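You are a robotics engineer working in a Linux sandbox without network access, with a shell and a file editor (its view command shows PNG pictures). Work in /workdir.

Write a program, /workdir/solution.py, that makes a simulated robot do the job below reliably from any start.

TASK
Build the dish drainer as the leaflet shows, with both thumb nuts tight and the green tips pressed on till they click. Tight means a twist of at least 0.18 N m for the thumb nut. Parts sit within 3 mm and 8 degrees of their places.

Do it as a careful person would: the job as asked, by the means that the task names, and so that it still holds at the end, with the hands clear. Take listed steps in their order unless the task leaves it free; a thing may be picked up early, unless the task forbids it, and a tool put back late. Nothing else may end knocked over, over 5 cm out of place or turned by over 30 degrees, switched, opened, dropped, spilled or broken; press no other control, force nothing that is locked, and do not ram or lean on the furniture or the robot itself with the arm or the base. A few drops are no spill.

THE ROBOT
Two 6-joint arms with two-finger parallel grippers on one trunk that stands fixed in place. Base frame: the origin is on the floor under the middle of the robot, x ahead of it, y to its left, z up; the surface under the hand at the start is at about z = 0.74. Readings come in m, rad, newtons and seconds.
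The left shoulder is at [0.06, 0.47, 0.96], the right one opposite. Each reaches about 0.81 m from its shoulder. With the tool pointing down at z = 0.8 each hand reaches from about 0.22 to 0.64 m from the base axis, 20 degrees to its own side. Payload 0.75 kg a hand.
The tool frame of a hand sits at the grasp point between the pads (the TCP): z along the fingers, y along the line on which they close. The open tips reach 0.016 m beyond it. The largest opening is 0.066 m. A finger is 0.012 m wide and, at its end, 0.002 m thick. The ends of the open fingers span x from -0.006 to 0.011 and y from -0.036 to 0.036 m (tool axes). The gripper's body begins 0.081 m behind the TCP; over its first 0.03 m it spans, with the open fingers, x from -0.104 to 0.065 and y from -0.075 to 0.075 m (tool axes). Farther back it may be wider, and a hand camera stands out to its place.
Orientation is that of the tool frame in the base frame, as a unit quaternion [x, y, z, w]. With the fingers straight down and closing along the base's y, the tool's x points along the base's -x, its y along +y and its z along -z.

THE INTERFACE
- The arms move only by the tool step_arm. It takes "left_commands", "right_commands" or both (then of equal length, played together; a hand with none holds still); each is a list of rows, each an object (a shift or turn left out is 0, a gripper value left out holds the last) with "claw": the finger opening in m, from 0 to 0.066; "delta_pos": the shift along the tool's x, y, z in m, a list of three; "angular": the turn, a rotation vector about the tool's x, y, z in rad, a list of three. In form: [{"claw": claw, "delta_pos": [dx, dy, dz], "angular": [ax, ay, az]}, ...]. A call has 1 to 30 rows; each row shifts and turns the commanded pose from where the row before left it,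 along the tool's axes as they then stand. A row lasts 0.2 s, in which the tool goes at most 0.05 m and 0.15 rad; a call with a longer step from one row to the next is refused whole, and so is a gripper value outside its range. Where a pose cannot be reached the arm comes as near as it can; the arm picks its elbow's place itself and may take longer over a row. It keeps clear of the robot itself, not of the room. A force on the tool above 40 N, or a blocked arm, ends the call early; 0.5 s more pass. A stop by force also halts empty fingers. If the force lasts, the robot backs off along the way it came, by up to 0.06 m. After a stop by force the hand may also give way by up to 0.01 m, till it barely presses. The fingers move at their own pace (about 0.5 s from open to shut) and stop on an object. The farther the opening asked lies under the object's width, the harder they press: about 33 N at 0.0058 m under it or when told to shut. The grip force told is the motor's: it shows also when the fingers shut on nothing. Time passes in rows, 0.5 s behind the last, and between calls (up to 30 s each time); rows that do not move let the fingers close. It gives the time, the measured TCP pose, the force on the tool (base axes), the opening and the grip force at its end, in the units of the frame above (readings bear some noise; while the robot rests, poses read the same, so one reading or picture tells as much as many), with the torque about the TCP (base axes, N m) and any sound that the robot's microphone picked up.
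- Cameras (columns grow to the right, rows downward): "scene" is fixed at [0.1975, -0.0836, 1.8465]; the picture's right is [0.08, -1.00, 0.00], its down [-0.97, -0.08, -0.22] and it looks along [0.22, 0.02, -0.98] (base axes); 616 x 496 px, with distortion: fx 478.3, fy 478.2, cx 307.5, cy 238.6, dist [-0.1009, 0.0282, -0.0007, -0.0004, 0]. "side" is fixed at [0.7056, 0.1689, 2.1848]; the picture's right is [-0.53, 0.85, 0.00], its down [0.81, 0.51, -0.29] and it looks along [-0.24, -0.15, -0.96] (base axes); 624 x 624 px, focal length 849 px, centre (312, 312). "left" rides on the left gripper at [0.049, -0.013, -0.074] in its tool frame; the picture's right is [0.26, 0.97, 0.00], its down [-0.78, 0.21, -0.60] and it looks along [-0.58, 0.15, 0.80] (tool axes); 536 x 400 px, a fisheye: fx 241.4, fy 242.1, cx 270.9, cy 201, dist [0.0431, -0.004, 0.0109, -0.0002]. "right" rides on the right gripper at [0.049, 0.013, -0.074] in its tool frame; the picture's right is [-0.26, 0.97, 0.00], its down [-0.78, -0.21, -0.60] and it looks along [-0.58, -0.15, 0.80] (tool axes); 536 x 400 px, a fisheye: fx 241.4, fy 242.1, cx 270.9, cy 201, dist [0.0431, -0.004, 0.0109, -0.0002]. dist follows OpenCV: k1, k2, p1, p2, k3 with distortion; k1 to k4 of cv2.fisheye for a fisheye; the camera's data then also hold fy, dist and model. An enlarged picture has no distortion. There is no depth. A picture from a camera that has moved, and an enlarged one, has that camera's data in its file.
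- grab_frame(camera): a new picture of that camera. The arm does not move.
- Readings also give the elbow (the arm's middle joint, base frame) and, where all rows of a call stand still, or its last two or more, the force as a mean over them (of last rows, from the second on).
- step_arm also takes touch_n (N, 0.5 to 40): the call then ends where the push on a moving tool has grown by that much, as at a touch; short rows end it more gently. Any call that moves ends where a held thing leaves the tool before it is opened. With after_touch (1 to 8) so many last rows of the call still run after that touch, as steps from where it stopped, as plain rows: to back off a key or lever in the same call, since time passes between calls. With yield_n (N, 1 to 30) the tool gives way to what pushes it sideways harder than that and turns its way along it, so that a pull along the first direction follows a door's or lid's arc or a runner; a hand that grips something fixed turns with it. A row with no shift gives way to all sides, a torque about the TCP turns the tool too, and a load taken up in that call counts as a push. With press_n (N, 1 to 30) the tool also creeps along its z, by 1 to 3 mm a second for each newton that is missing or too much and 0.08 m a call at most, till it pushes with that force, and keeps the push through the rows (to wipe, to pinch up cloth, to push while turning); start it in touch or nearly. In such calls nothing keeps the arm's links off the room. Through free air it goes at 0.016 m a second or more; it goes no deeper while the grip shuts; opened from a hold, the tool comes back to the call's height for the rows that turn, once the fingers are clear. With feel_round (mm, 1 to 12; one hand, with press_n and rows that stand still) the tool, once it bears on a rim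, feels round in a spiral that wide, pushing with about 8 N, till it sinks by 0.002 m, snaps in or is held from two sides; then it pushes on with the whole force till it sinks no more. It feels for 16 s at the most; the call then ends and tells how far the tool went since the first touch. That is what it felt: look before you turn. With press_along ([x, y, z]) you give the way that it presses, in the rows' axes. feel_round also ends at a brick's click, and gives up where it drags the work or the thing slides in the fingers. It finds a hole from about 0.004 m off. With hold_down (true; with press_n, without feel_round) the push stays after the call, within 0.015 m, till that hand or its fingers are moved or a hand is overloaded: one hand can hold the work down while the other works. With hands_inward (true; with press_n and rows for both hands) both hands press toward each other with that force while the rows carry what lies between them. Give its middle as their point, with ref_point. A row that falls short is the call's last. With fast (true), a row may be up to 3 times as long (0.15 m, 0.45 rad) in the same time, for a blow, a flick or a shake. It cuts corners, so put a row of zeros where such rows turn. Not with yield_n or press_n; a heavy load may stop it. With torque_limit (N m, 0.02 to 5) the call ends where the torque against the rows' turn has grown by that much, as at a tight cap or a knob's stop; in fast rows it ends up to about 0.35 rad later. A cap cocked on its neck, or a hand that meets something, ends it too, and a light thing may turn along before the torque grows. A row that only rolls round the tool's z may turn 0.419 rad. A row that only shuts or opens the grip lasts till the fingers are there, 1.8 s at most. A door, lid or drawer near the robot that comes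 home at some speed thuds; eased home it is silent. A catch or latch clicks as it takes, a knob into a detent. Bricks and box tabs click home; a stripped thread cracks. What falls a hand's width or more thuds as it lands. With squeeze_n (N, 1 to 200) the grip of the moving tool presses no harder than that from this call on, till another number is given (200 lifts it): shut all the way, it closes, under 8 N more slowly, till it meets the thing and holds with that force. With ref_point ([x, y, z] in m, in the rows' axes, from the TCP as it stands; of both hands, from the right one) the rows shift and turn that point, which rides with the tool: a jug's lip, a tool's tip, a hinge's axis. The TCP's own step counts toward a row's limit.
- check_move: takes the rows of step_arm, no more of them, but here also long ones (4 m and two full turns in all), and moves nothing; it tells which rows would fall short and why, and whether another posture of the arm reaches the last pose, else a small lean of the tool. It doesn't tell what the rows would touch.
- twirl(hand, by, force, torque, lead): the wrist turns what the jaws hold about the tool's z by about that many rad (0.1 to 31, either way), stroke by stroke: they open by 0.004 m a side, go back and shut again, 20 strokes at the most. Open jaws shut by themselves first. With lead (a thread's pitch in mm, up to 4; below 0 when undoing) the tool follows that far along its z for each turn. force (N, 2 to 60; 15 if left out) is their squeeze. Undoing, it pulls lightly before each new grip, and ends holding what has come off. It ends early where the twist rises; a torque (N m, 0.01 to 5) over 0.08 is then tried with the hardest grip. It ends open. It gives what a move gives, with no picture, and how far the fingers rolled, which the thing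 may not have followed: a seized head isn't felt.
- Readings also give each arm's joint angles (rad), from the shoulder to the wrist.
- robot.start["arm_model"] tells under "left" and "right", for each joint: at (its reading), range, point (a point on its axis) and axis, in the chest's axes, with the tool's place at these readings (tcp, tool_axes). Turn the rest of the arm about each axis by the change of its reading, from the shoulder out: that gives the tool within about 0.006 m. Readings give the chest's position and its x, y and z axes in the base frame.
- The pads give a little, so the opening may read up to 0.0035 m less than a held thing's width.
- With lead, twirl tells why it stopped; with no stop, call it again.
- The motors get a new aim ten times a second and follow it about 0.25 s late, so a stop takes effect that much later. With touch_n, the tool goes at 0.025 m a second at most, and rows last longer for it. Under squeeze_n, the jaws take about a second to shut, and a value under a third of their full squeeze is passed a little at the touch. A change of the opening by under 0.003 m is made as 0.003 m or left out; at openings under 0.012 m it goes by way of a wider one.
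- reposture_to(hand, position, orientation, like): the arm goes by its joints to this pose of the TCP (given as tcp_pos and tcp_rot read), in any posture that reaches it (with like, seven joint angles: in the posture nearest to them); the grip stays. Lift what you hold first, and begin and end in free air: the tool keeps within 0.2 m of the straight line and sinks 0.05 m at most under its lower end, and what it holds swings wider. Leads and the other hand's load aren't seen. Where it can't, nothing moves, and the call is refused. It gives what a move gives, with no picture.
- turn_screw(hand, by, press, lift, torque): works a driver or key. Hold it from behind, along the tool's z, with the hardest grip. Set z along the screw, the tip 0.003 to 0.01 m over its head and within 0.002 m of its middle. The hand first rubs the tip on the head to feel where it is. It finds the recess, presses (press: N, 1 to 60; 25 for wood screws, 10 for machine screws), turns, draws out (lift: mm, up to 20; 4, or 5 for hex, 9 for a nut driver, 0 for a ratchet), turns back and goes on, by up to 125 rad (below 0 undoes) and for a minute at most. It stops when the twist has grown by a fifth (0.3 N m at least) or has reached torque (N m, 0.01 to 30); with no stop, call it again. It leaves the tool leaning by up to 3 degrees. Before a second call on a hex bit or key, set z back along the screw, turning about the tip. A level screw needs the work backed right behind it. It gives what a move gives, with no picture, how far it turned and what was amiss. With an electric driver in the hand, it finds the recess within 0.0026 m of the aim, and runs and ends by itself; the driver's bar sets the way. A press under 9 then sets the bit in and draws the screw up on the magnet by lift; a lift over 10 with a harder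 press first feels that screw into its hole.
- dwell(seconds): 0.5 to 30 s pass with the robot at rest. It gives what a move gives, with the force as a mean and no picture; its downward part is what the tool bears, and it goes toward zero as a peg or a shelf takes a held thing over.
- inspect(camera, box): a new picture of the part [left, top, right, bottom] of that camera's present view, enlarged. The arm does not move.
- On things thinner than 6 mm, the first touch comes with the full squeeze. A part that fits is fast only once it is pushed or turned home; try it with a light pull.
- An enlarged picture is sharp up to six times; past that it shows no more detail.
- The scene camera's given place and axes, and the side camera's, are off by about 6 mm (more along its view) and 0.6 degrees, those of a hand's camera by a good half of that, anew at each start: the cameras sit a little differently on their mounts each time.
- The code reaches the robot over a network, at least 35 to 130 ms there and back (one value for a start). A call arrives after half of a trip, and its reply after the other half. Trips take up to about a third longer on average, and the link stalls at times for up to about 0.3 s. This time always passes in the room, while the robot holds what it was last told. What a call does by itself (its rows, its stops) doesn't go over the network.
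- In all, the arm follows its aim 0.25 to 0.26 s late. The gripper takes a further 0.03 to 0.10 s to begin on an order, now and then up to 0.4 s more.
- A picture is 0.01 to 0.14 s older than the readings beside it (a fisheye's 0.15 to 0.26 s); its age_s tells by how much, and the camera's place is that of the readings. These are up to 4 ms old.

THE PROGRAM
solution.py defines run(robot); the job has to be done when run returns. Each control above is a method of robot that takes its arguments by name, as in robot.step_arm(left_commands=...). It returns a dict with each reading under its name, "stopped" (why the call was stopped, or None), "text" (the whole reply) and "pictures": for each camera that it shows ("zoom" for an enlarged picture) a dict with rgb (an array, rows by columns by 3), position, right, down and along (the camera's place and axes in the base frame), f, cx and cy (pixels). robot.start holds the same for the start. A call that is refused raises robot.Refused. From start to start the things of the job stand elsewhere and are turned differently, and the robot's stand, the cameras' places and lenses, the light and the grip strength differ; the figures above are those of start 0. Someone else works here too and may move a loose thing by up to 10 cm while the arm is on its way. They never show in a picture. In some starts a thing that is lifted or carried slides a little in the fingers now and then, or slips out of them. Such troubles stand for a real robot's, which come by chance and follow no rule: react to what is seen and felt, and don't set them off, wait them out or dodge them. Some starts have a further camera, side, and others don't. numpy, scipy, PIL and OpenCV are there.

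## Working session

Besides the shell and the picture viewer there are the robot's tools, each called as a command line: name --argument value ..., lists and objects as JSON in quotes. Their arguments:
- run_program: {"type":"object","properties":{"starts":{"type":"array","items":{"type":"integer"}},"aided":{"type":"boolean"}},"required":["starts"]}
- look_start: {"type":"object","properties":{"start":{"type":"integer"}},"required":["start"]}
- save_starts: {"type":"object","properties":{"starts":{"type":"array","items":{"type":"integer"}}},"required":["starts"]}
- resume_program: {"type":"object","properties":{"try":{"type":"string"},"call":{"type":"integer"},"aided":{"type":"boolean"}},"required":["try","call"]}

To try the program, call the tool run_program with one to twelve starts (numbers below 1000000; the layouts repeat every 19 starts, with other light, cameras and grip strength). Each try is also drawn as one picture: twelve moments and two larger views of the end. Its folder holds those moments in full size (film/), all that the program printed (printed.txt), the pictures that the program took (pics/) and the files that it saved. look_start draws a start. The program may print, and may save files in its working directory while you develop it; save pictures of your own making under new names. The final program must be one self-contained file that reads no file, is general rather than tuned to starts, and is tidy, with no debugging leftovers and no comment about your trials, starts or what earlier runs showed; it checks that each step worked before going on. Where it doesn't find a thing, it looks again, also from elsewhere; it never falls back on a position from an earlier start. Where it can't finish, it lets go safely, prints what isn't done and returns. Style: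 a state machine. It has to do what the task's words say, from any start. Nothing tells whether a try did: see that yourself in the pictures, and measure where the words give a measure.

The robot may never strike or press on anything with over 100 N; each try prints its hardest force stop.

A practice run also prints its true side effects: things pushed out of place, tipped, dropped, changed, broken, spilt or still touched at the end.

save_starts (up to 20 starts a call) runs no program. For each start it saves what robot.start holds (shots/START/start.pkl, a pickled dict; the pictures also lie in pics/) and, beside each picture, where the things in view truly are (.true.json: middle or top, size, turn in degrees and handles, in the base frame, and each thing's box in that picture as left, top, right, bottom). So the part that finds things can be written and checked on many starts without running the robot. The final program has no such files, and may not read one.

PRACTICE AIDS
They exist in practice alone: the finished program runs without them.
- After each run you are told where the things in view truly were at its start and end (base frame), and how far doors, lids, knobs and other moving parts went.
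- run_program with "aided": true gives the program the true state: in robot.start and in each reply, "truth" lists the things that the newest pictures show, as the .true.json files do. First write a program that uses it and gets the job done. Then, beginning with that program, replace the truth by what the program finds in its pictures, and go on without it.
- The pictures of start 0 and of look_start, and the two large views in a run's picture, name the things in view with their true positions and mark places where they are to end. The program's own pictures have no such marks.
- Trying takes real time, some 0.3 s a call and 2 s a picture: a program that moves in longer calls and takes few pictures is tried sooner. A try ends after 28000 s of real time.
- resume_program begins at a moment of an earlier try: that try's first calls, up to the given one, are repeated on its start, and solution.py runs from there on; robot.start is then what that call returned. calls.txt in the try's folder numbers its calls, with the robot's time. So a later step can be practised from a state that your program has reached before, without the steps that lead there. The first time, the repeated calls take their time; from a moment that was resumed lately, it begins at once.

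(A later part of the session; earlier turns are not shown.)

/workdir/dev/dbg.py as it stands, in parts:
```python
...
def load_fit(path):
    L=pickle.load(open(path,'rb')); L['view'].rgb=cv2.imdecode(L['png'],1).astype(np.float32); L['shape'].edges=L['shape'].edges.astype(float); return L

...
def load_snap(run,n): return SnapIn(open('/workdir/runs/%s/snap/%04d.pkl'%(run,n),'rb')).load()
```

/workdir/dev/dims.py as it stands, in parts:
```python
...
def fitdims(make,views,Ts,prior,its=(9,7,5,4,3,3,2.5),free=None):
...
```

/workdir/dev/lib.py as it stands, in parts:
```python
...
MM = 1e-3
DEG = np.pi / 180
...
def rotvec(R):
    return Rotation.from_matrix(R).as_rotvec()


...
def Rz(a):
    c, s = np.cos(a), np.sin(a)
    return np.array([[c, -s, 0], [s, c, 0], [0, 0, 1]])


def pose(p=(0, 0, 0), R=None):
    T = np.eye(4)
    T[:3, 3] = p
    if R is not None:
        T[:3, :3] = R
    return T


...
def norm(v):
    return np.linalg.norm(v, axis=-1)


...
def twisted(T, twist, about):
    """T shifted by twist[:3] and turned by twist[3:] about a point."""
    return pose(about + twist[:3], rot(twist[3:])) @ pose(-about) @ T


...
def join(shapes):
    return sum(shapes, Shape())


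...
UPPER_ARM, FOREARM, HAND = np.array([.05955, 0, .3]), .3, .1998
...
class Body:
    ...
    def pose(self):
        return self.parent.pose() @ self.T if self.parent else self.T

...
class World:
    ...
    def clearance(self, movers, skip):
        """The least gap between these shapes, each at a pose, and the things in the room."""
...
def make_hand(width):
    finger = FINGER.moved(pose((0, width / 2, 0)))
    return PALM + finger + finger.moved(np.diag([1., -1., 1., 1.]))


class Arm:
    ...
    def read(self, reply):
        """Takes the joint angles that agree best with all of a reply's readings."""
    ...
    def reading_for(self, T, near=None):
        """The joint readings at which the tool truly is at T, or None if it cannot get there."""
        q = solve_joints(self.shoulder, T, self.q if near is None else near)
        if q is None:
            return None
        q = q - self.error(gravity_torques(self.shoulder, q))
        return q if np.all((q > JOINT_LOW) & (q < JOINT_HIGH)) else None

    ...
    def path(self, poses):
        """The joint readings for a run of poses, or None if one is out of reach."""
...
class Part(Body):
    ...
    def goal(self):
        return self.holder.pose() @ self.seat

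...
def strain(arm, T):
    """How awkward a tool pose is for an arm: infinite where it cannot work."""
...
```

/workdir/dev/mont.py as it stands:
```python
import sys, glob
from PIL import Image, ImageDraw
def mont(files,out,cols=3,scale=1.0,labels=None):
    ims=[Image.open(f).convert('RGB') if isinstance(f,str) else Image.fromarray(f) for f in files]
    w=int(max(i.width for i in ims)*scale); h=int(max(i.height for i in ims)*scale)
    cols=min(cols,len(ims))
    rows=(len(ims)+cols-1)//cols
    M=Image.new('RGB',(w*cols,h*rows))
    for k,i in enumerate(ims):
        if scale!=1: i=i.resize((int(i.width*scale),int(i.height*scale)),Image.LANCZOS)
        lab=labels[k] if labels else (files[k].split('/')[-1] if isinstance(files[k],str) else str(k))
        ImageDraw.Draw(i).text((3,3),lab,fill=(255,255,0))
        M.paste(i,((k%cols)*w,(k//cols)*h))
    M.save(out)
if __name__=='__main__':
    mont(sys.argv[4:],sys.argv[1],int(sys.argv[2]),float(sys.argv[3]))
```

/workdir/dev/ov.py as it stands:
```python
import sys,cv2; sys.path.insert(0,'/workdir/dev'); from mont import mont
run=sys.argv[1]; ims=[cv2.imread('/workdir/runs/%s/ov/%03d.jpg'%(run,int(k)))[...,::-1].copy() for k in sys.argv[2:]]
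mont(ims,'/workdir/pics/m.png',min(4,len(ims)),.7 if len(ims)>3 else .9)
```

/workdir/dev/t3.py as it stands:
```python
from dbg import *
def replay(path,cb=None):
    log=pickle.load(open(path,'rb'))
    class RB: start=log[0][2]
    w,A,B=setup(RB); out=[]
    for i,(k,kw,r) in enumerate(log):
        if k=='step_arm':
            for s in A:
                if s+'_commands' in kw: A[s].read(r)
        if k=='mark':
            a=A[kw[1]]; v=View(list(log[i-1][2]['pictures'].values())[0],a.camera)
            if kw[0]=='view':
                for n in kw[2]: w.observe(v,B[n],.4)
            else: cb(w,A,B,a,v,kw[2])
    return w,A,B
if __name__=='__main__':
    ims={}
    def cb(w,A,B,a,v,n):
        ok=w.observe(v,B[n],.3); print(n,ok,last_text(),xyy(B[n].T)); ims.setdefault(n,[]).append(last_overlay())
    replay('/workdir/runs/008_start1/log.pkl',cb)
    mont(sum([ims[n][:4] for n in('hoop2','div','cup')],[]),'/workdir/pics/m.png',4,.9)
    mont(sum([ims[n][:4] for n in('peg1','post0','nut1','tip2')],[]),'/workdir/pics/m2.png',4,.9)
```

```bash
cd /workdir; for s in 33 23 28 34; do echo "--- $s"; grep -B7 -A9 SETBACK runs/034_start$s/out.txt | sed 's/  */ /g' | cut -c1-130; done | head -120
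```

```text
--- 33
228 see 046 r base OK sh 0.88 d [ 0.4 -0.2 0.3] [-0. 0. -0.]
228 see 047 r rail OK sh 0.87 d [-0.1 -1. -0.2] [-0.5 0.1 -0.1]
228 seated [ 0.72 -0.07 -0.66 0.17 0.43 0.13]
228 == call 126 choose rail
228 == call 126 fetch thumb nut
228 grasp [-0.26 0.97 22. ] 0
235 see 048 r thumb nut NO sh 0.08 d [-1.5 0.7 0.7] [-0.3 0.5 0.5] k0 [0.08 0.1 ]
235 SETBACK fetch the thumb nut is not where it was
235 == call 128 recover thumb nut
240 == call 131 search thumb nut
242 see 049 r tray OK sh 0.82 d [-0.5 -0.6 0.4] [ 0.1 -0. -0.1]
242 see 050 r thumb nut NO sh 0.15 d [0. 0.9 0.2] [-0. 0.1 -0.1] k0 [0.15 0.11]
245 see 051 r tray OK sh 0.85 d [0. 0. 0.] [-0. 0. -0.]
245 see 052 r thumb nut NO sh 0.12 d [ 0.4 1. -0.2] [ 0.2 -0.5 -0.3] k0 [0.12 0.11]
247 see 053 r tray OK sh 0.84 d [-0.1 -0. 0.1] [-0. -0. -0.]
247 sighting 0.7453 [ 442. -405. 761.] [0. 0. 1.]
247 see 054 r thumb nut OK sh 0.89 d [ 0.2 0.2 -0.1] [-0.1 -1.7 3.2]
--- 23
224 see 046 r base OK sh 0.89 d [ 0.3 -1.1 -0.3] [0.1 0. 0.1]
224 see 047 r rail OK sh 0.90 d [-0.3 -0.7 0.1] [-0.6 -0.2 -0.5]
224 seated [ 0.33 0.23 -0.66 0.69 0.45 0.12]
224 == call 126 choose rail
224 == call 126 fetch thumb nut
224 grasp [-0.26 0.97 22. ] 0
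231 see 048 r thumb nut NO sh 0.08 d [0.2 1. 0.6] [-0. 0. -0.] k0 [0.08 0.13]
231 SETBACK fetch the thumb nut is not where it was
231 == call 128 recover thumb nut
236 == call 131 search thumb nut
239 see 049 r tray OK sh 0.82 d [-0.1 0. 0.4] [0. 0. 0.]
239 see 050 r thumb nut NO sh 0.11 d [-0.5 3. -0.2] [ 0.5 -0.1 -0.1] k0 [0.11 0.11]
241 see 051 r tray OK sh 0.79 d [-0.1 -0.1 0.3] [0. 0. 0.] k0 [0.79 0.79]
241 see 052 r thumb nut NO sh 0.12 d [-1.4 2.3 -0. ] [ 0.3 -0. -0.1] k0 [0.12 0.1 ]
244 see 053 r tray OK sh 0.81 d [0. 0. 0.] [0. 0. 0.]
244 sighting 0.6973 [ 322. -389. 760.] [0. 0.01 1. ]
244 see 054 r thumb nut OK sh 0.77 d [-0. 0.1 -0.9] [ 0. 0.1 -0.1]
--
666 see 102 r cup OK sh 0.95 d [ 0.1 -0.6 0.3] [ 0.1 -0.1 -0.1]
666 seated [ 0.25 -0.15 -0.67 0.07 -0.08 0.01]
666 == call 363 choose cup
666 == call 363 fetch divider
671 grasp [ 0. 8.54 65.37] 62
676 see 103 l divider OK sh 0.83 d [-1.9 0.2 -2.7] [ 0.4 0.6 -2.6]
680 at [ 2.53 -0.41 1.6 -0.01 -0.38 -0.17]
682 SETBACK fetch the fingers missed the divider
682 == call 369 recover divider
688 == call 373 search divider
693 see 104 l tray OK sh 0.80 d [ 0.1 0.2 -0.3] [ 0. 0. -0.] k0 [0.8 0.79]
693 see 105 l divider OK sh 0.71 d [-3.1 1.9 1.5] [1.3 0.3 0.3] k0 [0.71 0.72]
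693 == call 376 choose divider
693 == call 376 fetch divider
693 grasp [ 0. 8.54 65.37] 62
699 see 106 l divider OK sh 0.83 d [-0.7 0.8 -2.7] [-0.2 0.3 -0.9] k1 [0.69 0.83]
703 at [ 0.42 -0.12 -0.13 -0.08 0.11 0. ]
--- 28
594 see 087 l base OK sh 0.76 d [ 0.6 -0.2 0.6] [0.1 0. 0.1] k0 [0.76 0.75]
594 see 088 l cup OK sh 0.97 d [-0.1 -0.3 0.1] [ 0.1 -0. -0. ]
598 set [ 0.27 2.01 -0.61 0.27 -0.15 0.02]
602 == call 332 fetch cup
607 grasp [-1.53 0. 79.18] 5
612 see 089 r cup OK sh 0.96 d [-2.3 -0.5 0.9] [ 0. -0.2 -0.2]
616 at [ 9.54 -1.4 15.18 1.22 -1.68 -0.21]
618 SETBACK fetch the fingers missed the cup
618 == call 338 recover cup
624 == call 342 search cup
627 see 090 r base OK sh 0.59 d [ 0.2 -0.4 -0.6] [0. 0.1 0.1] k0 [0.59 0.58 0.59 0.58]
627 see 091 r cup NO sh 0.39 d [ 1.3 11.7 7.5] [ 7.7 -0.8 -2.1] k1 [0.22 0.39]
630 see 092 r base OK sh 0.57 d [-0.1 0. -0.2] [-0. -0. -0.] k0 [0.57 0.58 0.57 0.57]
630 see 093 r cup NO sh 0.52 d [ 0.9 15.2 1.9] [ 4.8 -0.5 -1. ] k1 [0.22 0.52]
632 see 094 r base OK sh 0.58 d [-0. -0. -0.1] [-0. -0. -0.] k0 [0.58 0.58 0.57 0.57]
632 sighting 0.8706 [357. -4. 764.] [-0. 0. 1.]
632 see 095 r cup OK sh 1.00 d [-0.1 -0.1 0.5] [-0. 0. -0.]
--- 34
642 see 096 r cup OK sh 0.95 d [-0. -0.3 -0. ] [-0.2 -0.1 -0.2]
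642 seated [ 0.18 0.12 -0.18 0.24 0.11 0.13]
642 == call 354 choose cup
642 == call 354 fetch divider
646 grasp [ 0. 8.54 65.37] 62
652 see 097 l divider OK sh 0.85 d [-1. 1.8 -1.2] [ 0.1 0.7 -2.4]
656 at [ 0.74 -0.2 2.27 -0.18 -0.4 -0.41]
658 SETBACK fetch the fingers missed the divider
658 == call 360 recover divider
663 == call 364 search divider
668 see 098 l tray OK sh 0.82 d [ 0. -0. -0.2] [ 0. 0.1 -0. ]
668 see 099 l divider OK sh 0.70 d [-2.1 -0.5 -0.2] [-0.4 -0.2 0.2] k0 [0.7 0.7]
668 == call 367 choose divider
668 == call 367 fetch divider
668 grasp [ 0. 8.54 65.37] 62
674 see 100 l divider OK sh 0.88 d [ 0.5 0.7 -1.9] [-0.3 0.3 -0.4]
678 at [-0. 0.21 0.42 -0.08 -0.01 -0.23]
```

```bash
cd /workdir; for s in 25; do awk '/== call.*lower_in divider/{p=1} p' runs/034_start$s/out.txt | sed 's/  */ /g' | cut -c1-110 | head -50; done; for s in 27 29 33 23 24 28 32 34 35 38 39; do awk '/== call.*lower_in divider/{p=1} p' runs/034_start$s/out.txt | grep -E "hover|down" | sed 's/  */ /g' | cut -d' ' -f2- | tr '\n' ' '; echo; done
```

```text
719 == call 386 lower_in divider
725 see 106 r base OK sh 0.81 d [0.9 1.2 0.4] [ 0. -0.1 0.3] k0 [0.81 0.82]
725 see 107 r cup OK sh 0.78 d [-1.7 -0. -0.4] [0.2 1.2 1.1] k0 [0.78 0.78]
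725 see 108 r divider OK sh 0.80 d [-0. -0. -0.1] [ 0.1 -0. -0. ]
729 see 109 r divider OK sh 0.76 d [0. 0.2 0.1] [ 0.2 0. -0. ]
729 hover [ 2.52 2.74 13.16] [ 0.8 -10.84 0.17]
736 see 110 r divider OK sh 0.85 d [-0.1 -0.3 -0.2] [-1.2 0.1 0.2]
736 down [ 0.07 -0.1 -12.12] [ 0.28 -1.29 -0.01] 0
736 == call 394 push_home divider
738 see 111 r divider OK sh 0.79 d [ 0. 0. -0.2] [-0.2 0. 0.2]
738 home 3 [ -0.72 0.25 -22.37] [0.8 0.5 3.4]
740 see 112 r divider OK sh 0.82 d [-0. -0.1 0.2] [-1.1 0.2 0.1]
740 home 3 [ 1.98 -0.08 -32.38] [2.2 3.2 3.7]
742 see 113 r divider OK sh 0.82 d [ 0. -0. 0.8] [-1.4 -0. 0. ]
742 home 3 [ 4.69 -0.06 -39.75] [2.5 2. 4.6]
744 see 114 r divider OK sh 0.82 d [-0. 0.1 0.7] [-1.9 -0.1 0.4]
744 home 3 [ 5.01 -0.7 -47.77] [3.1 1.6 3.4]
746 see 115 r divider OK sh 0.81 d [0.1 0. 0.8] [-1.6 0.1 0.3]
746 home 3 [ 4.56 -0.78 -56.39] [2. 1.3 3.4]
748 see 116 r divider OK sh 0.82 d [0.2 0.6 0.3] [-2.6 0.4 0.3]
748 home 3 [ 5.32 -0.96 -64.37] [2.4 2.2 3.9]
750 see 117 r divider OK sh 0.80 d [0.3 0.6 0.7] [-3.3 0.9 0.3]
750 home 3 [ 7.07 -0.93 -73.33] [2.9 2.1 3.8]
750 SETBACK push_home the divider does not go home
750 == call 408 recover divider
755 see 118 r divider OK sh 0.78 d [0.1 0.1 0.6] [-1.5 0.4 -0. ]
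755 == call 412 carry divider
755 == call 412 lower_in divider
757 see 119 r base OK sh 0.69 d [-0.1 0.6 -0.5] [ 0.1 0.4 -0.2] k1 [0.59 0.69 0.7 ]
757 see 120 r cup OK sh 0.95 d [ 1.5 -0.6 0. ] [-0.1 -1.9 -0.8]
757 see 121 r divider OK sh 0.82 d [ 0.1 -0.2 -2.2] [ 5.1 -0.2 0.2]
762 see 122 r divider OK sh 0.75 d [-0.1 -0.5 0.3] [-0.2 0.1 -0.1]
762 hover [ 2.7 1.42 13.32] [ 0.5 -11.23 0.08]
769 see 123 r divider OK sh 0.74 d [-0. 0.1 0. ] [-0.2 -0. -0.1]
769 down [ -1.31 0.33 -11.62] [ 0.27 -0.39 -0.04] 0
769 == call 420 push_home divider
771 see 124 r divider OK sh 0.72 d [-0. -0.4 0.8] [ 0.1 0.1 -0. ]
771 home 3 [ -0.42 -0.13 -22.98] [1.1 1. 2.6]
773 see 125 r divider OK sh 0.67 d [-0. -0.3 0.8] [ 0. 0. -0.1]
773 home 3 [ -0.03 -0.07 -34.12] [0.9 1.9 2.8]
775 see 126 r divider OK sh 0.77 d [ 0. 1.1 -0.2] [-3. 0.2 0.1]
775 home 3 [ 3.94 -1.36 -43.42] [-0.6 -1.5 0.5]
777 see 127 r divider OK sh 0.79 d [0.1 0.6 0.2] [-2.5 0.3 0.1]
777 home 3 [ 6.04 -1.48 -50.36] [0.9 1.2 2.8]
779 see 128 r divider OK sh 0.77 d [0.1 0.4 0.4] [-2.3 0.4 0.3]
779 home 3 [ 6.27 -0.97 -59.2 ] [1.5 1.3 3.3]
781 see 129 r divider OK sh 0.69 d [0.2 0.5 0.4] [-2.4 0.4 0.6]
781 home 3 [ 5.11 -0.83 -68.87] [1.4 1.5 2.5]
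784 see 130 r divider OK sh 0.73 d [0.1 0.4 0.3] [-1.8 0.2 0.2]
784 home 3 [ 5. -0.94 -74.58] [0.7 0.8 5.1]
hover [ 3.27 -0.37 12.84] [ 0.09 -10.82 -0.07] down [ -1.75 0.42 -11.75] [ 0.11 0.34 -0.28] 0 
hover [ 3.85 -2.4 12.78] [ -0.47 -10.93 -0.23] down [ -0.56 -1.23 -12.57] [ 0.08 0.19 -0.18] 0 
hover [ 1.86 0.1 11.02] [ -2.06 -10.74 0.12] down [ 0.08 -0.02 -13.28] [ 0.25 -0.1 -0.18] 0 
hover [ 4.99 0.33 14.31] [ -2.05 -11.22 -0.32] down [ -1.5 0.37 -12.2 ] [ 0.41 0.29 -0.29] 0 
hover [ 3.56 1.28 12.15] [ -2.4 -11.26 0.25] down [ -1.72 -0.39 -10.48] [0.14 0.46 0.11] 0 
hover [ 1.85 2.15 11.95] [ -1.26 -10.64 0.38] down [ -1.06 -0.31 -12.79] [ 0.2 0.12 -0.14] 0 
hover [ 3.13 1.17 11.9 ] [ -1.05 -11.12 -0.02] down [ -3.16 -1.49 -12.46] [-0.16 0.92 -0.45] 0 
hover [ 4.02 0.47 12.69] [ -0.31 -10.93 0.04] down [-1.41 0.28 -9.59] [ 0.1 0.43 -0.04] 0 
hover [ 3.81 1.41 12.64] [ -2.49 -11.04 0.21] down [ -0. 0.11 -11.23] [-0.03 0.43 -0.14] 0 
hover [ 3.1 0.27 13.49] [ -2.37 -10.61 -0.09] down [ 0.33 0.16 -9.9 ] [-0.56 -1.06 -0.53] 0 
hover [ 2.84 -0.8 12.95] [ -1.73 -11.09 -0.1 ] down [ -0.02 -0.7 -10.23] [-0. -0.56 -0.1 ] 0 
```

```bash
cd /workdir; awk '/== call.*fetch rail/{p=1} /== call.*fetch thumb/{p=0} p' runs/034_start32/out.txt | sed 's/  */ /g' | cut -c1-120 | head -90; python3 dev/ov.py 034_start28 88 89 91 95
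```

```text
192 == call 107 fetch rail
192 grasp [-30.43 0. 17.27] 15
197 see 042 r rail OK sh 1.00 d [-0. 0.3 -0.4] [-0.1 -0.1 0.2]
200 at [-0.1 -0. -1.29 -0.02 0.01 -0.08]
204 see 043 r rail OK sh 0.92 d [-0.1 -0. -0.1] [-0.1 -0.4 -0.1]
204 held [-0.16 0.18 -1.19 0.32 0.02 -0.07] 22.9 31.5
204 == call 114 carry rail
204 == call 114 lower_in rail
210 see 044 r base OK sh 0.92 d [-1.3 1.1 0.6] [-0.2 -0.2 -0.1]
210 see 045 r rail OK sh 0.89 d [-0.1 0.2 -0.2] [-0. -0.1 0. ]
212 see 046 r rail OK sh 0.91 d [-0. -0.1 0.3] [-0. -0. -0.1]
212 hover [ 0.68 -1.57 13.77] [ 0.46 -0.44 0.35]
215 see 047 r rail OK sh 0.77 d [ 0.1 2. -1.6] [-2.6 0.4 0.4]
215 down [ 0.96 -2.04 0.03] [ 2.95 -0.55 -0.18] 0
220 see 048 r rail OK sh 0.92 d [-0.2 -1.3 1. ] [ 1.4 -0.4 -0.1]
220 hover [ 0.03 -0.26 5.86] [-1.51 0.29 -0.32]
223 see 049 r rail OK sh 0.90 d [-0.1 -0.1 0.2] [ 0.3 -0.2 0.2]
223 down [ 1.04 -2.57 0.44] [ 0.16 -0.52 -0.29] 1
226 see 050 r rail OK sh 0.91 d [-0. 0. -0.] [0.1 0. 0.1]
226 hover [-1.02 -1.3 4.92] [-0.02 0.06 0.07]
229 see 051 r rail OK sh 0.90 d [ 0. 0.1 -0.1] [-0.4 0.1 0.1]
229 down [ 0.09 -1.69 -0.63] [ 0.81 -0.28 0.15] 2
233 see 052 r rail OK sh 0.90 d [ 0. 0. -0.] [0. 0. 0.1]
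233 hover [ 0.29 -1. 7.05] [ 0. 0.23 -0.17]
236 see 053 r rail OK sh 0.90 d [-0. -0.1 0.1] [ 0.4 -0.1 0. ]
236 down [ 0.65 -2.39 0.55] [ 0.07 -0.45 -0.04] 3
238 SETBACK lower_in the rail did not find its seat
238 == call 137 recover rail
243 see 054 r rail OK sh 0.91 d [-0. -0.1 0.1] [-0. 0. 0.1]
243 == call 141 carry rail
243 == call 141 lower_in rail
245 see 055 r base OK sh 0.93 d [ 1.2 0.7 -0.2] [-0.1 0.1 0.1]
245 see 056 r rail OK sh 0.86 d [-0. 0.2 -0.2] [ 0.1 -0. 0. ]
247 see 057 r rail OK sh 0.75 d [ 0.3 1.7 -1.3] [-1.8 0.4 0.1]
247 hover [ 0.81 -0.32 9.02] [ 1.81 -0.15 0.21]
250 see 058 r rail OK sh 0.92 d [-0.2 -1. 0.5] [-0.4 0. 0.2]
250 down [ 1.46 -1.32 -1.33] [ 0.87 -0.48 0.08] 0
254 see 059 r rail OK sh 0.90 d [-0. -0.1 -0. ] [-0.2 0. -0. ]
254 hover [-0.13 -1.63 6.24] [ 0.05 -0.21 0.05]
257 see 060 r rail OK sh 0.93 d [-0. 0.3 -0.2] [-0.7 0.2 0.2]
257 down [ 0.64 -1.13 -1.59] [ 1.05 -0.28 0.12] 1
259 SETBACK lower_in a pose lies beyond the right hand
259 == call 154 recover rail
264 see 061 r rail OK sh 0.91 d [ 0. -0. 0.1] [ 0. 0. -0.]
264 == call 158 carry rail
264 == call 158 lower_in rail
266 see 062 r base OK sh 0.80 d [-0.2 -1.5 0.3] [ 0.2 0. -0.1] k0 [0.8 0.83]
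266 see 063 r rail OK sh 0.89 d [-0. 0.1 -0.1] [-0. -0. -0.]
268 see 064 r rail OK sh 0.91 d [ 0. 0. -0.] [0.1 0. 0. ]
268 hover [-1.88 -1.32 16.55] [ 0.27 -0.33 0.24]
271 see 065 r rail OK sh 0.92 d [ 0. -0. -0.] [0. 0. 0.]
271 down [-1.76 -1.35 1.13] [ 0.42 -0.5 -0.2 ] 0
274 SETBACK lower_in a pose lies beyond the right hand
274 == call 166 recover rail
278 see 066 r rail OK sh 0.92 d [-0.1 -0.1 0.1] [ 0. -0. 0.]
278 == call 170 carry rail
278 == call 170 lower_in rail
280 see 067 r base OK sh 0.98 d [-0.5 1. 0.3] [-0.2 -0.1 -0.1]
280 see 068 r rail OK sh 0.90 d [-0. 0.1 -0. ] [-0. -0.1 -0. ]
280 SETBACK lower_in a pose lies beyond the right hand
280 == call 173 recover rail
285 see 069 r rail OK sh 0.90 d [ 0. -0. 0.1] [-0. 0. -0.]
285 == call 177 carry rail
285 == call 177 lower_in rail
287 see 070 r base OK sh 0.97 d [ 0.9 -0.2 -0. ] [0.1 0.1 0. ]
287 see 071 r rail OK sh 0.93 d [-0. 0. -0.] [-0. -0.1 -0.1]
287 SETBACK lower_in a pose lies beyond the right hand
287 == call 180 recover rail
292 see 072 r rail OK sh 0.92 d [-0.1 -2.5 2.5] [ 4.2 -0.9 -0.7]
292 == call 184 carry rail
292 == call 184 lower_in rail
294 see 073 r base OK sh 0.99 d [ 0.3 -0.1 0. ] [0. 0. 0.]
294 see 074 r rail OK sh 0.90 d [-0. -0.1 0.2] [-0. -0. -0.1]
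297 see 075 r rail OK sh 0.71 d [ 0.3 1.7 -1.4] [-1.5 0.5 0.2]
297 hover [0.77 0.77 8.39] [ 1.64 -0.13 0.18]
300 see 076 r rail OK sh 0.93 d [-0.3 -1.6 1.2] [ 1.5 -0.5 -0.2]
300 down [-0.09 1.27 -5.98] [-1.63 -0.04 -0.13] 0
300 == call 191 push_home rail
302 see 077 r rail OK sh 0.90 d [-0. -0.3 0.1] [ 0. -0. -0.1]
302 home 3 [ -1.55 0.48 -16.32] [5. 5.6 0.5]
304 see 078 r rail OK sh 0.87 d [-0.1 -0. -0. ] [-0.1 -0. 0. ]
304 home 3 [ -0.9 -0.57 -21.12] [3.4 3.7 7.9]
304 == call 195 let_go rail
308 == call 198 check rail
308 see 079 r base OK sh 0.92 d [-0.1 0.4 -0.1] [-0.1 -0. 0.1]
308 see 080 r rail OK sh 0.82 d [ 0.1 -0.8 -0.3] [-0.4 -0.2 -0.2]
308 seated [ 0.61 -0.25 -0.46 0.35 0.3 -0.04]
308 == call 200 choose rail
```

View /workdir/pics/m.png

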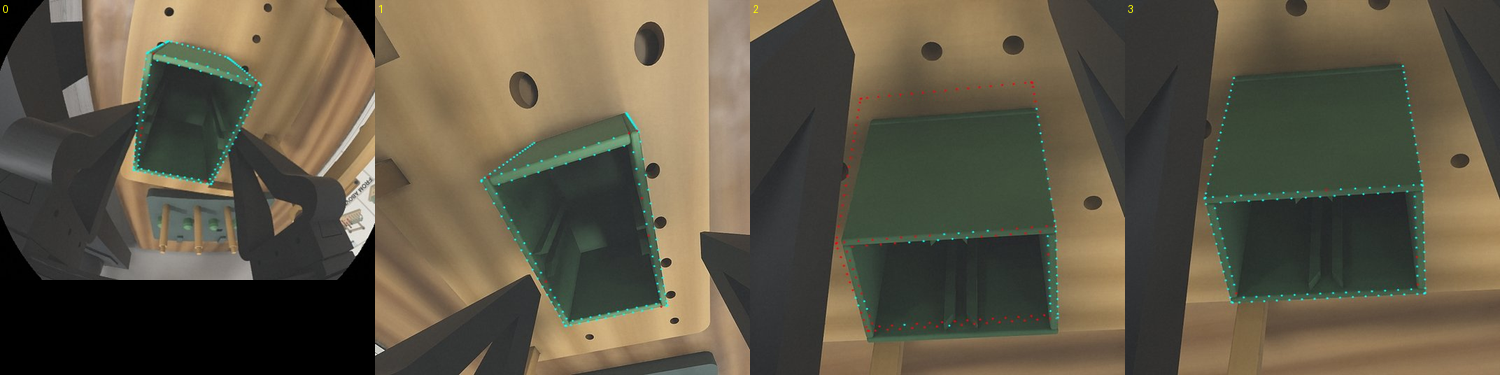

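```bash
cd /workdir; cat > /tmp/c.py <<'E'
import sys; sys.path.insert(0,'/workdir/dev')
from dbg import *
import glob,re,collections
S=collections.defaultdict(list)
for f in sorted(glob.glob('/workdir/runs/03[34]_start*/out.txt')):
    run=f.split('/')[-2]
    L=[l.split() for l in open(f) if '== call' in l]
    for a in L:
        if a[4] in('push_home','carry') or (a[4]=='let_go' and 'nut' in a):
            j,_=load_snap(run,int(a[3])); p=j.part; arm=p.parent
            if not isinstance(arm,Arm): continue
            T=arm.pose(); S[(p.name,a[4],arm.side[0])].append((arm.q[2],arm.aim[2],norm(T[:3,3]-T[:3,2]*HAND-arm.shoulder),np.arccos(-T[2,2])/DEG,run[2:3]+':'+run[9:]))
for k,v in S.items(): print(k,len(v),' | '.join('%.2f %.2f %.3f %.0f %s'%x for x in sorted(v)[:3]),'med %.2f'%np.median([x[0] for x in v]))
E
python3 /tmp/c.py; grep -h " at \[" runs/03[34]_start*/out.txt | sed 's/.*\[//; s/\]//' | python3 -c "
import sys,numpy as np
v=np.array([l.split() for l in sys.stdin],float); print(len(v),np.percentile(np.abs(v[:,:3]),[50,90,99,100],axis=0))"
```

```text
('post', 'carry', 'r') 48 0.94 0.94 0.564 10 3:33 | 0.95 0.95 0.562 10 4:33 | 1.13 1.12 0.541 0 3:33 med 1.53
('post', 'carry', 'l') 24 0.96 0.96 0.562 1 3:37 | 0.97 0.95 0.560 0 3:20 | 0.97 0.97 0.560 0 4:39 med 1.02
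('post', 'push_home', 'l') 24 0.96 0.96 0.563 1 4:38 | 0.97 0.98 0.561 1 3:37 | 0.99 0.98 0.558 1 3:20 med 1.08
('post', 'push_home', 'r') 24 0.89 0.89 0.569 0 4:28 | 0.90 0.89 0.568 1 3:20 | 0.90 0.89 0.570 0 3:22 med 0.94
('rail', 'carry', 'r') 29 0.40 0.43 0.603 12 4:32 | 0.43 0.43 0.602 11 4:32 | 0.46 0.48 0.601 11 4:32 med 2.22
('rail', 'push_home', 'r') 24 0.51 0.52 0.599 10 3:36 | 0.59 0.58 0.594 10 3:37 | 0.65 0.66 0.590 14 4:32 med 0.71
('thumb nut', 'carry', 'r') 48 1.60 1.59 0.461 1 4:33 | 1.62 1.61 0.457 1 3:33 | 1.91 1.90 0.396 1 4:27 med 2.15
('thumb nut', 'carry', 'l') 24 1.03 1.02 0.552 0 3:31 | 1.04 1.03 0.551 0 4:39 | 1.05 1.05 0.551 0 4:28 med 1.09
('thumb nut', 'let_go', 'l') 24 0.75 0.75 0.582 0 3:31 | 0.89 0.89 0.569 0 3:37 | 0.89 0.89 0.570 0 3:19 med 1.00
('thumb nut', 'let_go', 'r') 39 0.71 0.71 0.585 0 3:27 | 0.72 0.72 0.585 0 3:27 | 0.73 0.73 0.583 0 3:27 med 0.79
('cup', 'carry', 'l') 22 0.87 0.86 0.572 1 4:33 | 0.88 0.88 0.570 0 3:33 | 1.08 1.07 0.549 0 3:26 med 1.45
('cup', 'carry', 'r') 22 1.06 1.05 0.549 5 4:28 | 1.10 1.10 0.543 5 3:20 | 1.12 1.11 0.542 5 3:31 med 1.16
('cup', 'push_home', 'r') 22 1.48 1.47 0.485 5 4:27 | 1.48 1.48 0.486 5 4:29 | 1.49 1.49 0.484 4 4:34 med 1.53
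('divider', 'carry', 'l') 22 1.01 1.01 0.555 62 4:33 | 1.03 1.02 0.553 62 3:33 | 1.31 1.30 0.516 62 3:26 med 1.55
('divider', 'carry', 'r') 25 1.51 1.50 0.478 30 3:31 | 1.51 1.50 0.478 30 4:39 | 1.52 1.51 0.476 31 3:20 med 1.54
('divider', 'push_home', 'r') 25 1.59 1.59 0.465 11 4:25 | 1.60 1.60 0.461 30 3:33 | 1.62 1.61 0.458 30 4:33 med 1.68
('hoop', 'carry', 'l') 45 1.52 1.51 0.480 9 3:26 | 1.56 1.55 0.471 0 3:37 | 1.58 1.56 0.469 0 3:30 med 1.90
('hoop', 'push_home', 'l') 45 0.69 0.66 0.588 10 3:26 | 0.87 0.85 0.572 1 3:37 | 0.90 0.90 0.567 0 3:20 med 1.34
('peg', 'carry', 'r') 37 1.08 1.07 0.548 0 3:37 | 1.16 1.16 0.537 0 3:26 | 1.19 1.19 0.534 0 3:30 med 1.74
('peg', 'push_home', 'r') 37 0.91 0.89 0.569 0 3:37 | 1.10 1.09 0.544 1 3:21 | 1.10 1.09 0.544 0 3:31 med 1.41
('tip', 'carry', 'r') 36 1.40 1.39 0.501 1 3:26 | 1.45 1.45 0.493 1 3:30 | 1.46 1.45 0.490 4 3:37 med 1.93
('tip', 'push_home', 'r') 36 0.94 0.92 0.565 6 3:19 | 0.95 0.93 0.565 6 3:22 | 1.03 1.02 0.555 6 3:37 med 1.38
378 [[ 0.54    0.42    0.55  ]
 [ 1.543   1.093   1.543 ]
 [ 2.3923  1.8646  2.5669]
 [ 9.54    2.12   15.18  ]]
```

```bash
cd /workdir; cat > /tmp/d.py <<'E'
import sys; sys.path.insert(0,'/workdir/dev')
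from dbg import *
j,_=load_snap('034_start32',107); p=j.part; arm=j.arms['right']; kind=p.kind; start=p.pose(); goal=p.goal()
hand = make_hand(min(kind.width + 10 * MM, .066)); out=[]
for cost,grasp in kind.grasps:
    for turn in kind.turns:
        T=goal@turn@grasp; st=norm(T[:3,3]-T[:3,2]*HAND-arm.shoulder)
        a,b=strain(arm,start@grasp),strain(arm,T)
        if a+b<np.inf:
            q=arm.reading_for(T,np.array([0,0,1.5,0,1.2,0])); q0=arm.reading_for(start@grasp,np.array([0,0,1.5,0,1.2,0]))
            skip=[*arm.world.arms,p,p.parent,p.holder]
            out.append((cost+a+b,cost,a,b,st,np.arccos(-grasp[2,2])/DEG,grasp[0,3]/MM,[round(arm.world.clearance([(hand,X@grasp)],skip)/MM,1) for X in(start,goal@turn)],q0,q))
for o in sorted(out,key=lambda o:o[0])[:14]: print('%.2f = %.2f %.2f %.2f st %.3f tilt %.0f x %.0f'%o[:7],*o[7:])
E
python3 /tmp/d.py
```

```text
2.72 = 1.00 0.73 0.99 st 0.583 tilt 15 x -30 [np.float64(20.1), np.float64(32.6)] [ 0.22  0.22  2.41 -0.34  0.29  0.55] [ 0.83  0.89  0.75  0.13  1.31 -0.74]
2.77 = 1.25 0.40 1.11 st 0.586 tilt 10 x -44 [np.float64(19.7), np.float64(25.5)] [ 0.22  0.21  2.4  -0.18  0.38  0.4 ] [ 0.84  0.91  0.71  0.08  1.4  -0.72]
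2.84 = 1.50 0.81 0.54 st 0.571 tilt 15 x -45 [np.float64(20.3), np.float64(23.1)] [ 0.24  0.19  2.46 -0.39  0.27  0.62] [ 0.82  0.83  0.87  0.14  1.25 -0.77]
2.91 = 1.25 1.24 0.42 st 0.568 tilt 20 x -31 [np.float64(19.9), np.float64(29.2)] [ 0.24  0.2   2.47 -0.77  0.19  0.99] [ 0.81  0.82  0.9   0.2   1.16 -0.8 ]
3.29 = 1.75 1.36 0.18 st 0.557 tilt 20 x -46 [np.float64(20.9), np.float64(21.1)] [ 0.27  0.18  2.52 -0.88  0.18  1.13] [ 0.8   0.77  1.01  0.21  1.12 -0.83]
4.27 = 1.50 2.57 0.20 st 0.554 tilt 25 x -32 [np.float64(19.8), np.float64(25.4)] [ 0.27  0.2   2.53  1.52 -0.15 -1.27] [ 0.79  0.76  1.03  0.29  1.04 -0.87]
4.39 = 1.75 2.39 0.25 st 0.540 tilt 30 x -33 [np.float64(19.5), np.float64(23.1)] [ 0.3   0.21  2.59  0.92 -0.23 -0.64] [ 0.77  0.72  1.14  0.39  0.92 -0.97]
4.70 = 2.00 2.48 0.22 st 0.542 tilt 25 x -47 [np.float64(21.4), np.float64(20.1)] [ 0.29  0.18  2.58  1.4  -0.16 -1.12] [ 0.78  0.72  1.12  0.3   1.   -0.91]
4.78 = 1.75 2.42 0.61 st 0.572 tilt 35 x 26 [np.float64(25.7), np.float64(20.2)] [ 0.23  0.32  2.44  0.75 -0.26 -0.55] [ 0.83  0.89  0.87  0.42  0.95 -0.9 ]
4.95 = 2.25 2.43 0.27 st 0.528 tilt 30 x -48 [np.float64(21.9), np.float64(19.0)] [ 0.33  0.19  2.63  0.88 -0.26 -0.58] [ 0.76  0.68  1.22  0.41  0.9  -1.01]
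5.01 = 2.00 2.69 0.32 st 0.526 tilt 35 x -34 [np.float64(18.5), np.float64(21.4)] [ 0.33  0.24  2.64  0.68 -0.37 -0.38] [ 0.76  0.69  1.23  0.52  0.83 -1.09]
5.02 = 1.50 2.39 1.13 st 0.586 tilt 30 x 27 [np.float64(27.1), np.float64(25.6)] [ 0.21  0.31  2.38  1.23 -0.15 -1.05] [ 0.84  0.95  0.71  0.32  1.09 -0.81]
5.06 = 2.00 2.77 0.29 st 0.559 tilt 40 x 25 [np.float64(21.9), np.float64(13.4)] [ 0.25  0.34  2.48  0.57 -0.4  -0.34] [ 0.81  0.84  0.99  0.55  0.83 -1.03]
5.62 = 2.50 2.77 0.35 st 0.515 tilt 35 x -49 [np.float64(21.4), np.float64(17.0)] [ 0.36  0.22  2.68  0.68 -0.4  -0.34] [ 0.74  0.65  1.3   0.54  0.81 -1.13]
```

```bash
cd /workdir; python3 dev/ov.py 034_start23 103 105 106 107; cp pics/m.png pics/m2.png; python3 - <<'E'
import sys; sys.path.insert(0,'/workdir/dev')
from dbg import *
for run,n in(('034_start23',369),('034_start34',360)):
    j,_=load_snap(run,n); a=j.arms['left']; print(a.width,a.grip,a.force, j.part.T[:3,3]/MM, rotvec(j.part.T[:3,:3]@Rz(-np.pi/2))/DEG)
import glob
for f in sorted(glob.glob('/workdir/runs/034_start*/out.txt')):
    L=open(f).read().split('fetch divider')[-1].splitlines()
    print(f[-11:-8],[' '.join(l.split()[1:]) for l in L[1:6] if 'grasp' not in l and 'call' not in l][:4])
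E
```

```text
0.0052 33.2 [-0.9  0.6 -0.4] [ 57.11  75.23 -14.9 ] [-2.5   0.08  0.21]
0.0051 33.2 [ 2.2 -0.2  0.1] [ 57.32  75.72 -14.82] [-2.42  0.05  0.3 ]
t23 ['see 106 l divider OK sh 0.83 d [-0.7 0.8 -2.7] [-0.2 0.3 -0.9] k1 [0.69 0.83]', 'at [ 0.42 -0.12 -0.13 -0.08 0.11 0. ]', 'see 107 l divider OK sh 0.88 d [-0.1 0.9 1.4] [ 0.2 0. -0. ]', 'held [-1.43 -0.08 0.38 -0.04 0.26 0.02] 3 33.5']
t24 ['see 100 l divider OK sh 0.87 d [-0.4 0.6 -1.5] [ 1.1 0.8 -2.5]', 'at [-0.06 -0.17 -0.66 0.07 0.16 0.01]', 'see 101 l divider OK sh 0.94 d [-0.1 -1.5 2.2] [-1.9 -0.6 -0.3]', 'held [-0.37 0.31 2.4 -0. -2.05 0.39] 2.9 32.9']
t25 ['see 101 l divider OK sh 0.77 d [-2.1 -0.9 -1.4] [ 0.8 1. -2.3] k0 [0.77 0.78]', 'at [-0.19 0.37 -0.51 0.04 -0.06 0.04]', 'see 102 l divider OK sh 0.91 d [-0.9 1.2 1.4] [0. 0.2 0.3]', 'held [-2.36 -0.28 0.36 -0.28 0.08 0.24] 2.9 22.1']
t27 ['see 097 l divider OK sh 0.86 d [-1.5 1. -3.3] [-0.1 0.7 -1.7]', 'at [-0.2 1.6 -0.38 0.15 -0.14 0.06]', 'see 098 l divider OK sh 0.88 d [-1.2 0.6 1.5] [ 0.4 -0. 0.6]', 'held [-2.54 -0.3 1.88 -0.21 0.34 0.39] 2.8 27.7']
t28 ['see 106 l divider OK sh 0.85 d [-1.7 0.7 -2.5] [-1.1 0.5 -2.4]', 'at [-0.55 -0.12 -0.48 0.06 0.16 0.04]', 'see 107 l divider OK sh 0.89 d [-1.2 1.2 1.3] [1.4 0.5 0.5]', 'held [-2.07 -0.51 -0.52 -0.3 1.59 -0.03] 2.8 32.8']
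t29 ['see 104 l divider OK sh 0.86 d [-1.3 0.6 -3.2] [-0.7 1.2 -2.2]', 'at [-1.85 0.35 0.4 -0.11 -0.15 -0.03]', 'see 105 l divider OK sh 0.91 d [-2. 0.8 1.8] [0.8 0.6 0.9]', 'held [-2.14 -0.21 1.31 -0.61 1.15 -0.14] 2.8 33.1']
t32 ['see 129 l divider OK sh 0.87 d [-0.8 0.8 -0.9] [-0.5 0.9 -2.7]', 'at [-1.25 -0.99 -0.08 0.06 0.03 0.05]', 'see 130 l divider OK sh 0.88 d [-2. 0.4 1.1] [1. 0.3 0.6]', 'held [-1.05 -0.56 -0.49 -0.25 1.06 0.25] 3 31.6']
t33 ['see 103 l divider OK sh 0.88 d [-0.4 -0.3 -3. ] [ 0.4 1.1 -2.2]', 'at [-0.31 0.03 0.8 0.14 0.14 0.07]', 'see 104 l divider OK sh 0.93 d [-1.2 0.7 1.9] [0.3 0.2 0.5]', 'held [-0.73 -0.01 0.83 -0.42 0.32 0.47] 3 26.6']
t34 ['see 100 l divider OK sh 0.88 d [ 0.5 0.7 -1.9] [-0.3 0.3 -0.4]', 'at [-0. 0.21 0.42 -0.08 -0.01 -0.23]', 'see 101 l divider OK sh 0.86 d [-0.5 -0.3 0.8] [-0.8 -0.2 0.5]', 'held [ 0.37 -0.24 1.14 -0.57 -0.6 0.39] 2.7 32.5']
t35 ['see 096 l divider OK sh 0.82 d [-0.8 0.1 -1.3] [ 0.9 1. -2.1]', 'at [-0.17 -0.35 0.41 -0.37 -0.09 -0.21]', 'see 097 l divider OK sh 0.89 d [-0.9 1. 1.6] [ 0.4 -0.1 0.1]', 'held [-1.35 -0.08 0.34 -0.07 0.76 -0.02] 2.9 33']
t38 ['see 097 l divider OK sh 0.85 d [-0.6 0.1 -3.1] [-0.1 0.8 -2.3]', 'at [-1.22 0.37 0.08 0.01 -0.26 -0.02]', 'see 098 l divider OK sh 0.89 d [-1.5 0.6 1.5] [0.8 0.2 0.8]', 'held [-1.68 0.19 0.77 -0.31 0.86 0.23] 2.7 33.1']
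t39 ['see 098 l divider OK sh 0.88 d [-2.4 -0.9 -2.2] [ 0.3 0.7 -2.4]', 'at [-0.68 0.66 -1.09 0.23 0.27 0.31]', 'see 099 l divider OK sh 0.92 d [-1.2 0.9 1.8] [0.7 0.6 0.2]', 'held [-3.21 -0.33 0.75 -0.28 0.64 -0.07] 2.7 33']
```

View /workdir/pics/m2.png

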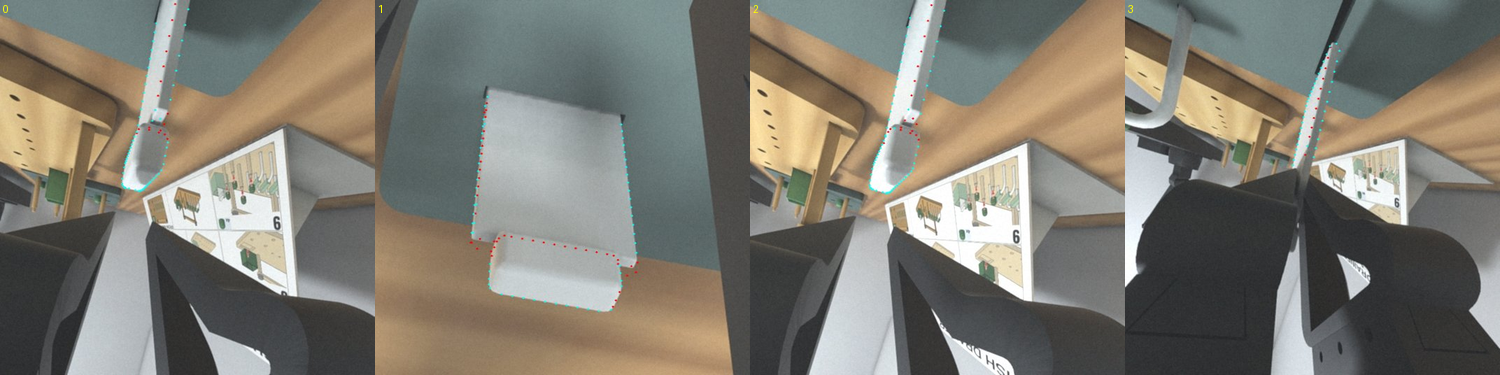

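```bash
cd /workdir; cat > /tmp/e.py <<'E'
import sys; sys.path.insert(0,'/workdir/dev')
from dims import *
import glob,re,os
views=[];Ts=[]
for f in sorted(glob.glob('/workdir/runs/03[34]_start*/out.txt')):
    st=None
    for l in open(f):
        m=re.match(r'\d+ == call \d+ (\w+)',l)
        if m: st=m[1]
        m=re.match(r'\d+ +see (\d+) \w divider OK sh ([\d.]+)',l)
        if m and st in('search','check','hand_over','fetch'):
            p=f[:-7]+'ov/%s.pkl'%m[1]
            if os.path.exists(p):
                L=load_fit(p); T=twisted(L['T'],L['r'][0],L['about'])
                views.append((L['view'],np.eye(4),L['hulls'],len(Ts))); Ts.append(T); print(p[14:],st,m[2])
V={};TT={}
for g,st in enumerate((1,4)):
    try:
        import json
    except: pass
im,T2=fitdims(make_divider,views,Ts,[2,2,2,2,2,2])
mont(im[:12],'/workdir/pics/m.png',4,.75)
E
python3 /tmp/e.py
```

```text
033_start19/ov/101.pkl fetch 0.88
033_start19/ov/119.pkl check 0.92
033_start20/ov/101.pkl hand_over 0.82
033_start21/ov/101.pkl hand_over 0.82
033_start22/ov/101.pkl hand_over 0.82
033_start26/ov/101.pkl hand_over 0.82
033_start31/ov/101.pkl hand_over 0.91
033_start33/ov/101.pkl hand_over 0.83
033_start36/ov/107.pkl hand_over 0.84
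033_start37/ov/107.pkl fetch 0.92
034_start23/ov/107.pkl fetch 0.88
034_start24/ov/101.pkl fetch 0.94
034_start25/ov/101.pkl fetch 0.77
034_start27/ov/101.pkl hand_over 0.80
034_start28/ov/107.pkl fetch 0.89
034_start29/ov/107.pkl hand_over 0.82
034_start32/ov/131.pkl hand_over 0.90
034_start33/ov/107.pkl hand_over 0.83
034_start34/ov/101.pkl fetch 0.86
034_start35/ov/113.pkl check 0.91
034_start38/ov/101.pkl hand_over 0.79
034_start39/ov/101.pkl hand_over 0.86
make_divider w=48.11(0.50) t=3.75(0.04) h=84.60(0.45) tw=35.80(0.45) tt=11.97(0.10) tl=85.13(0.46) top=101.13(0.42) bevel=2.74(0.17) inl 0.95
```

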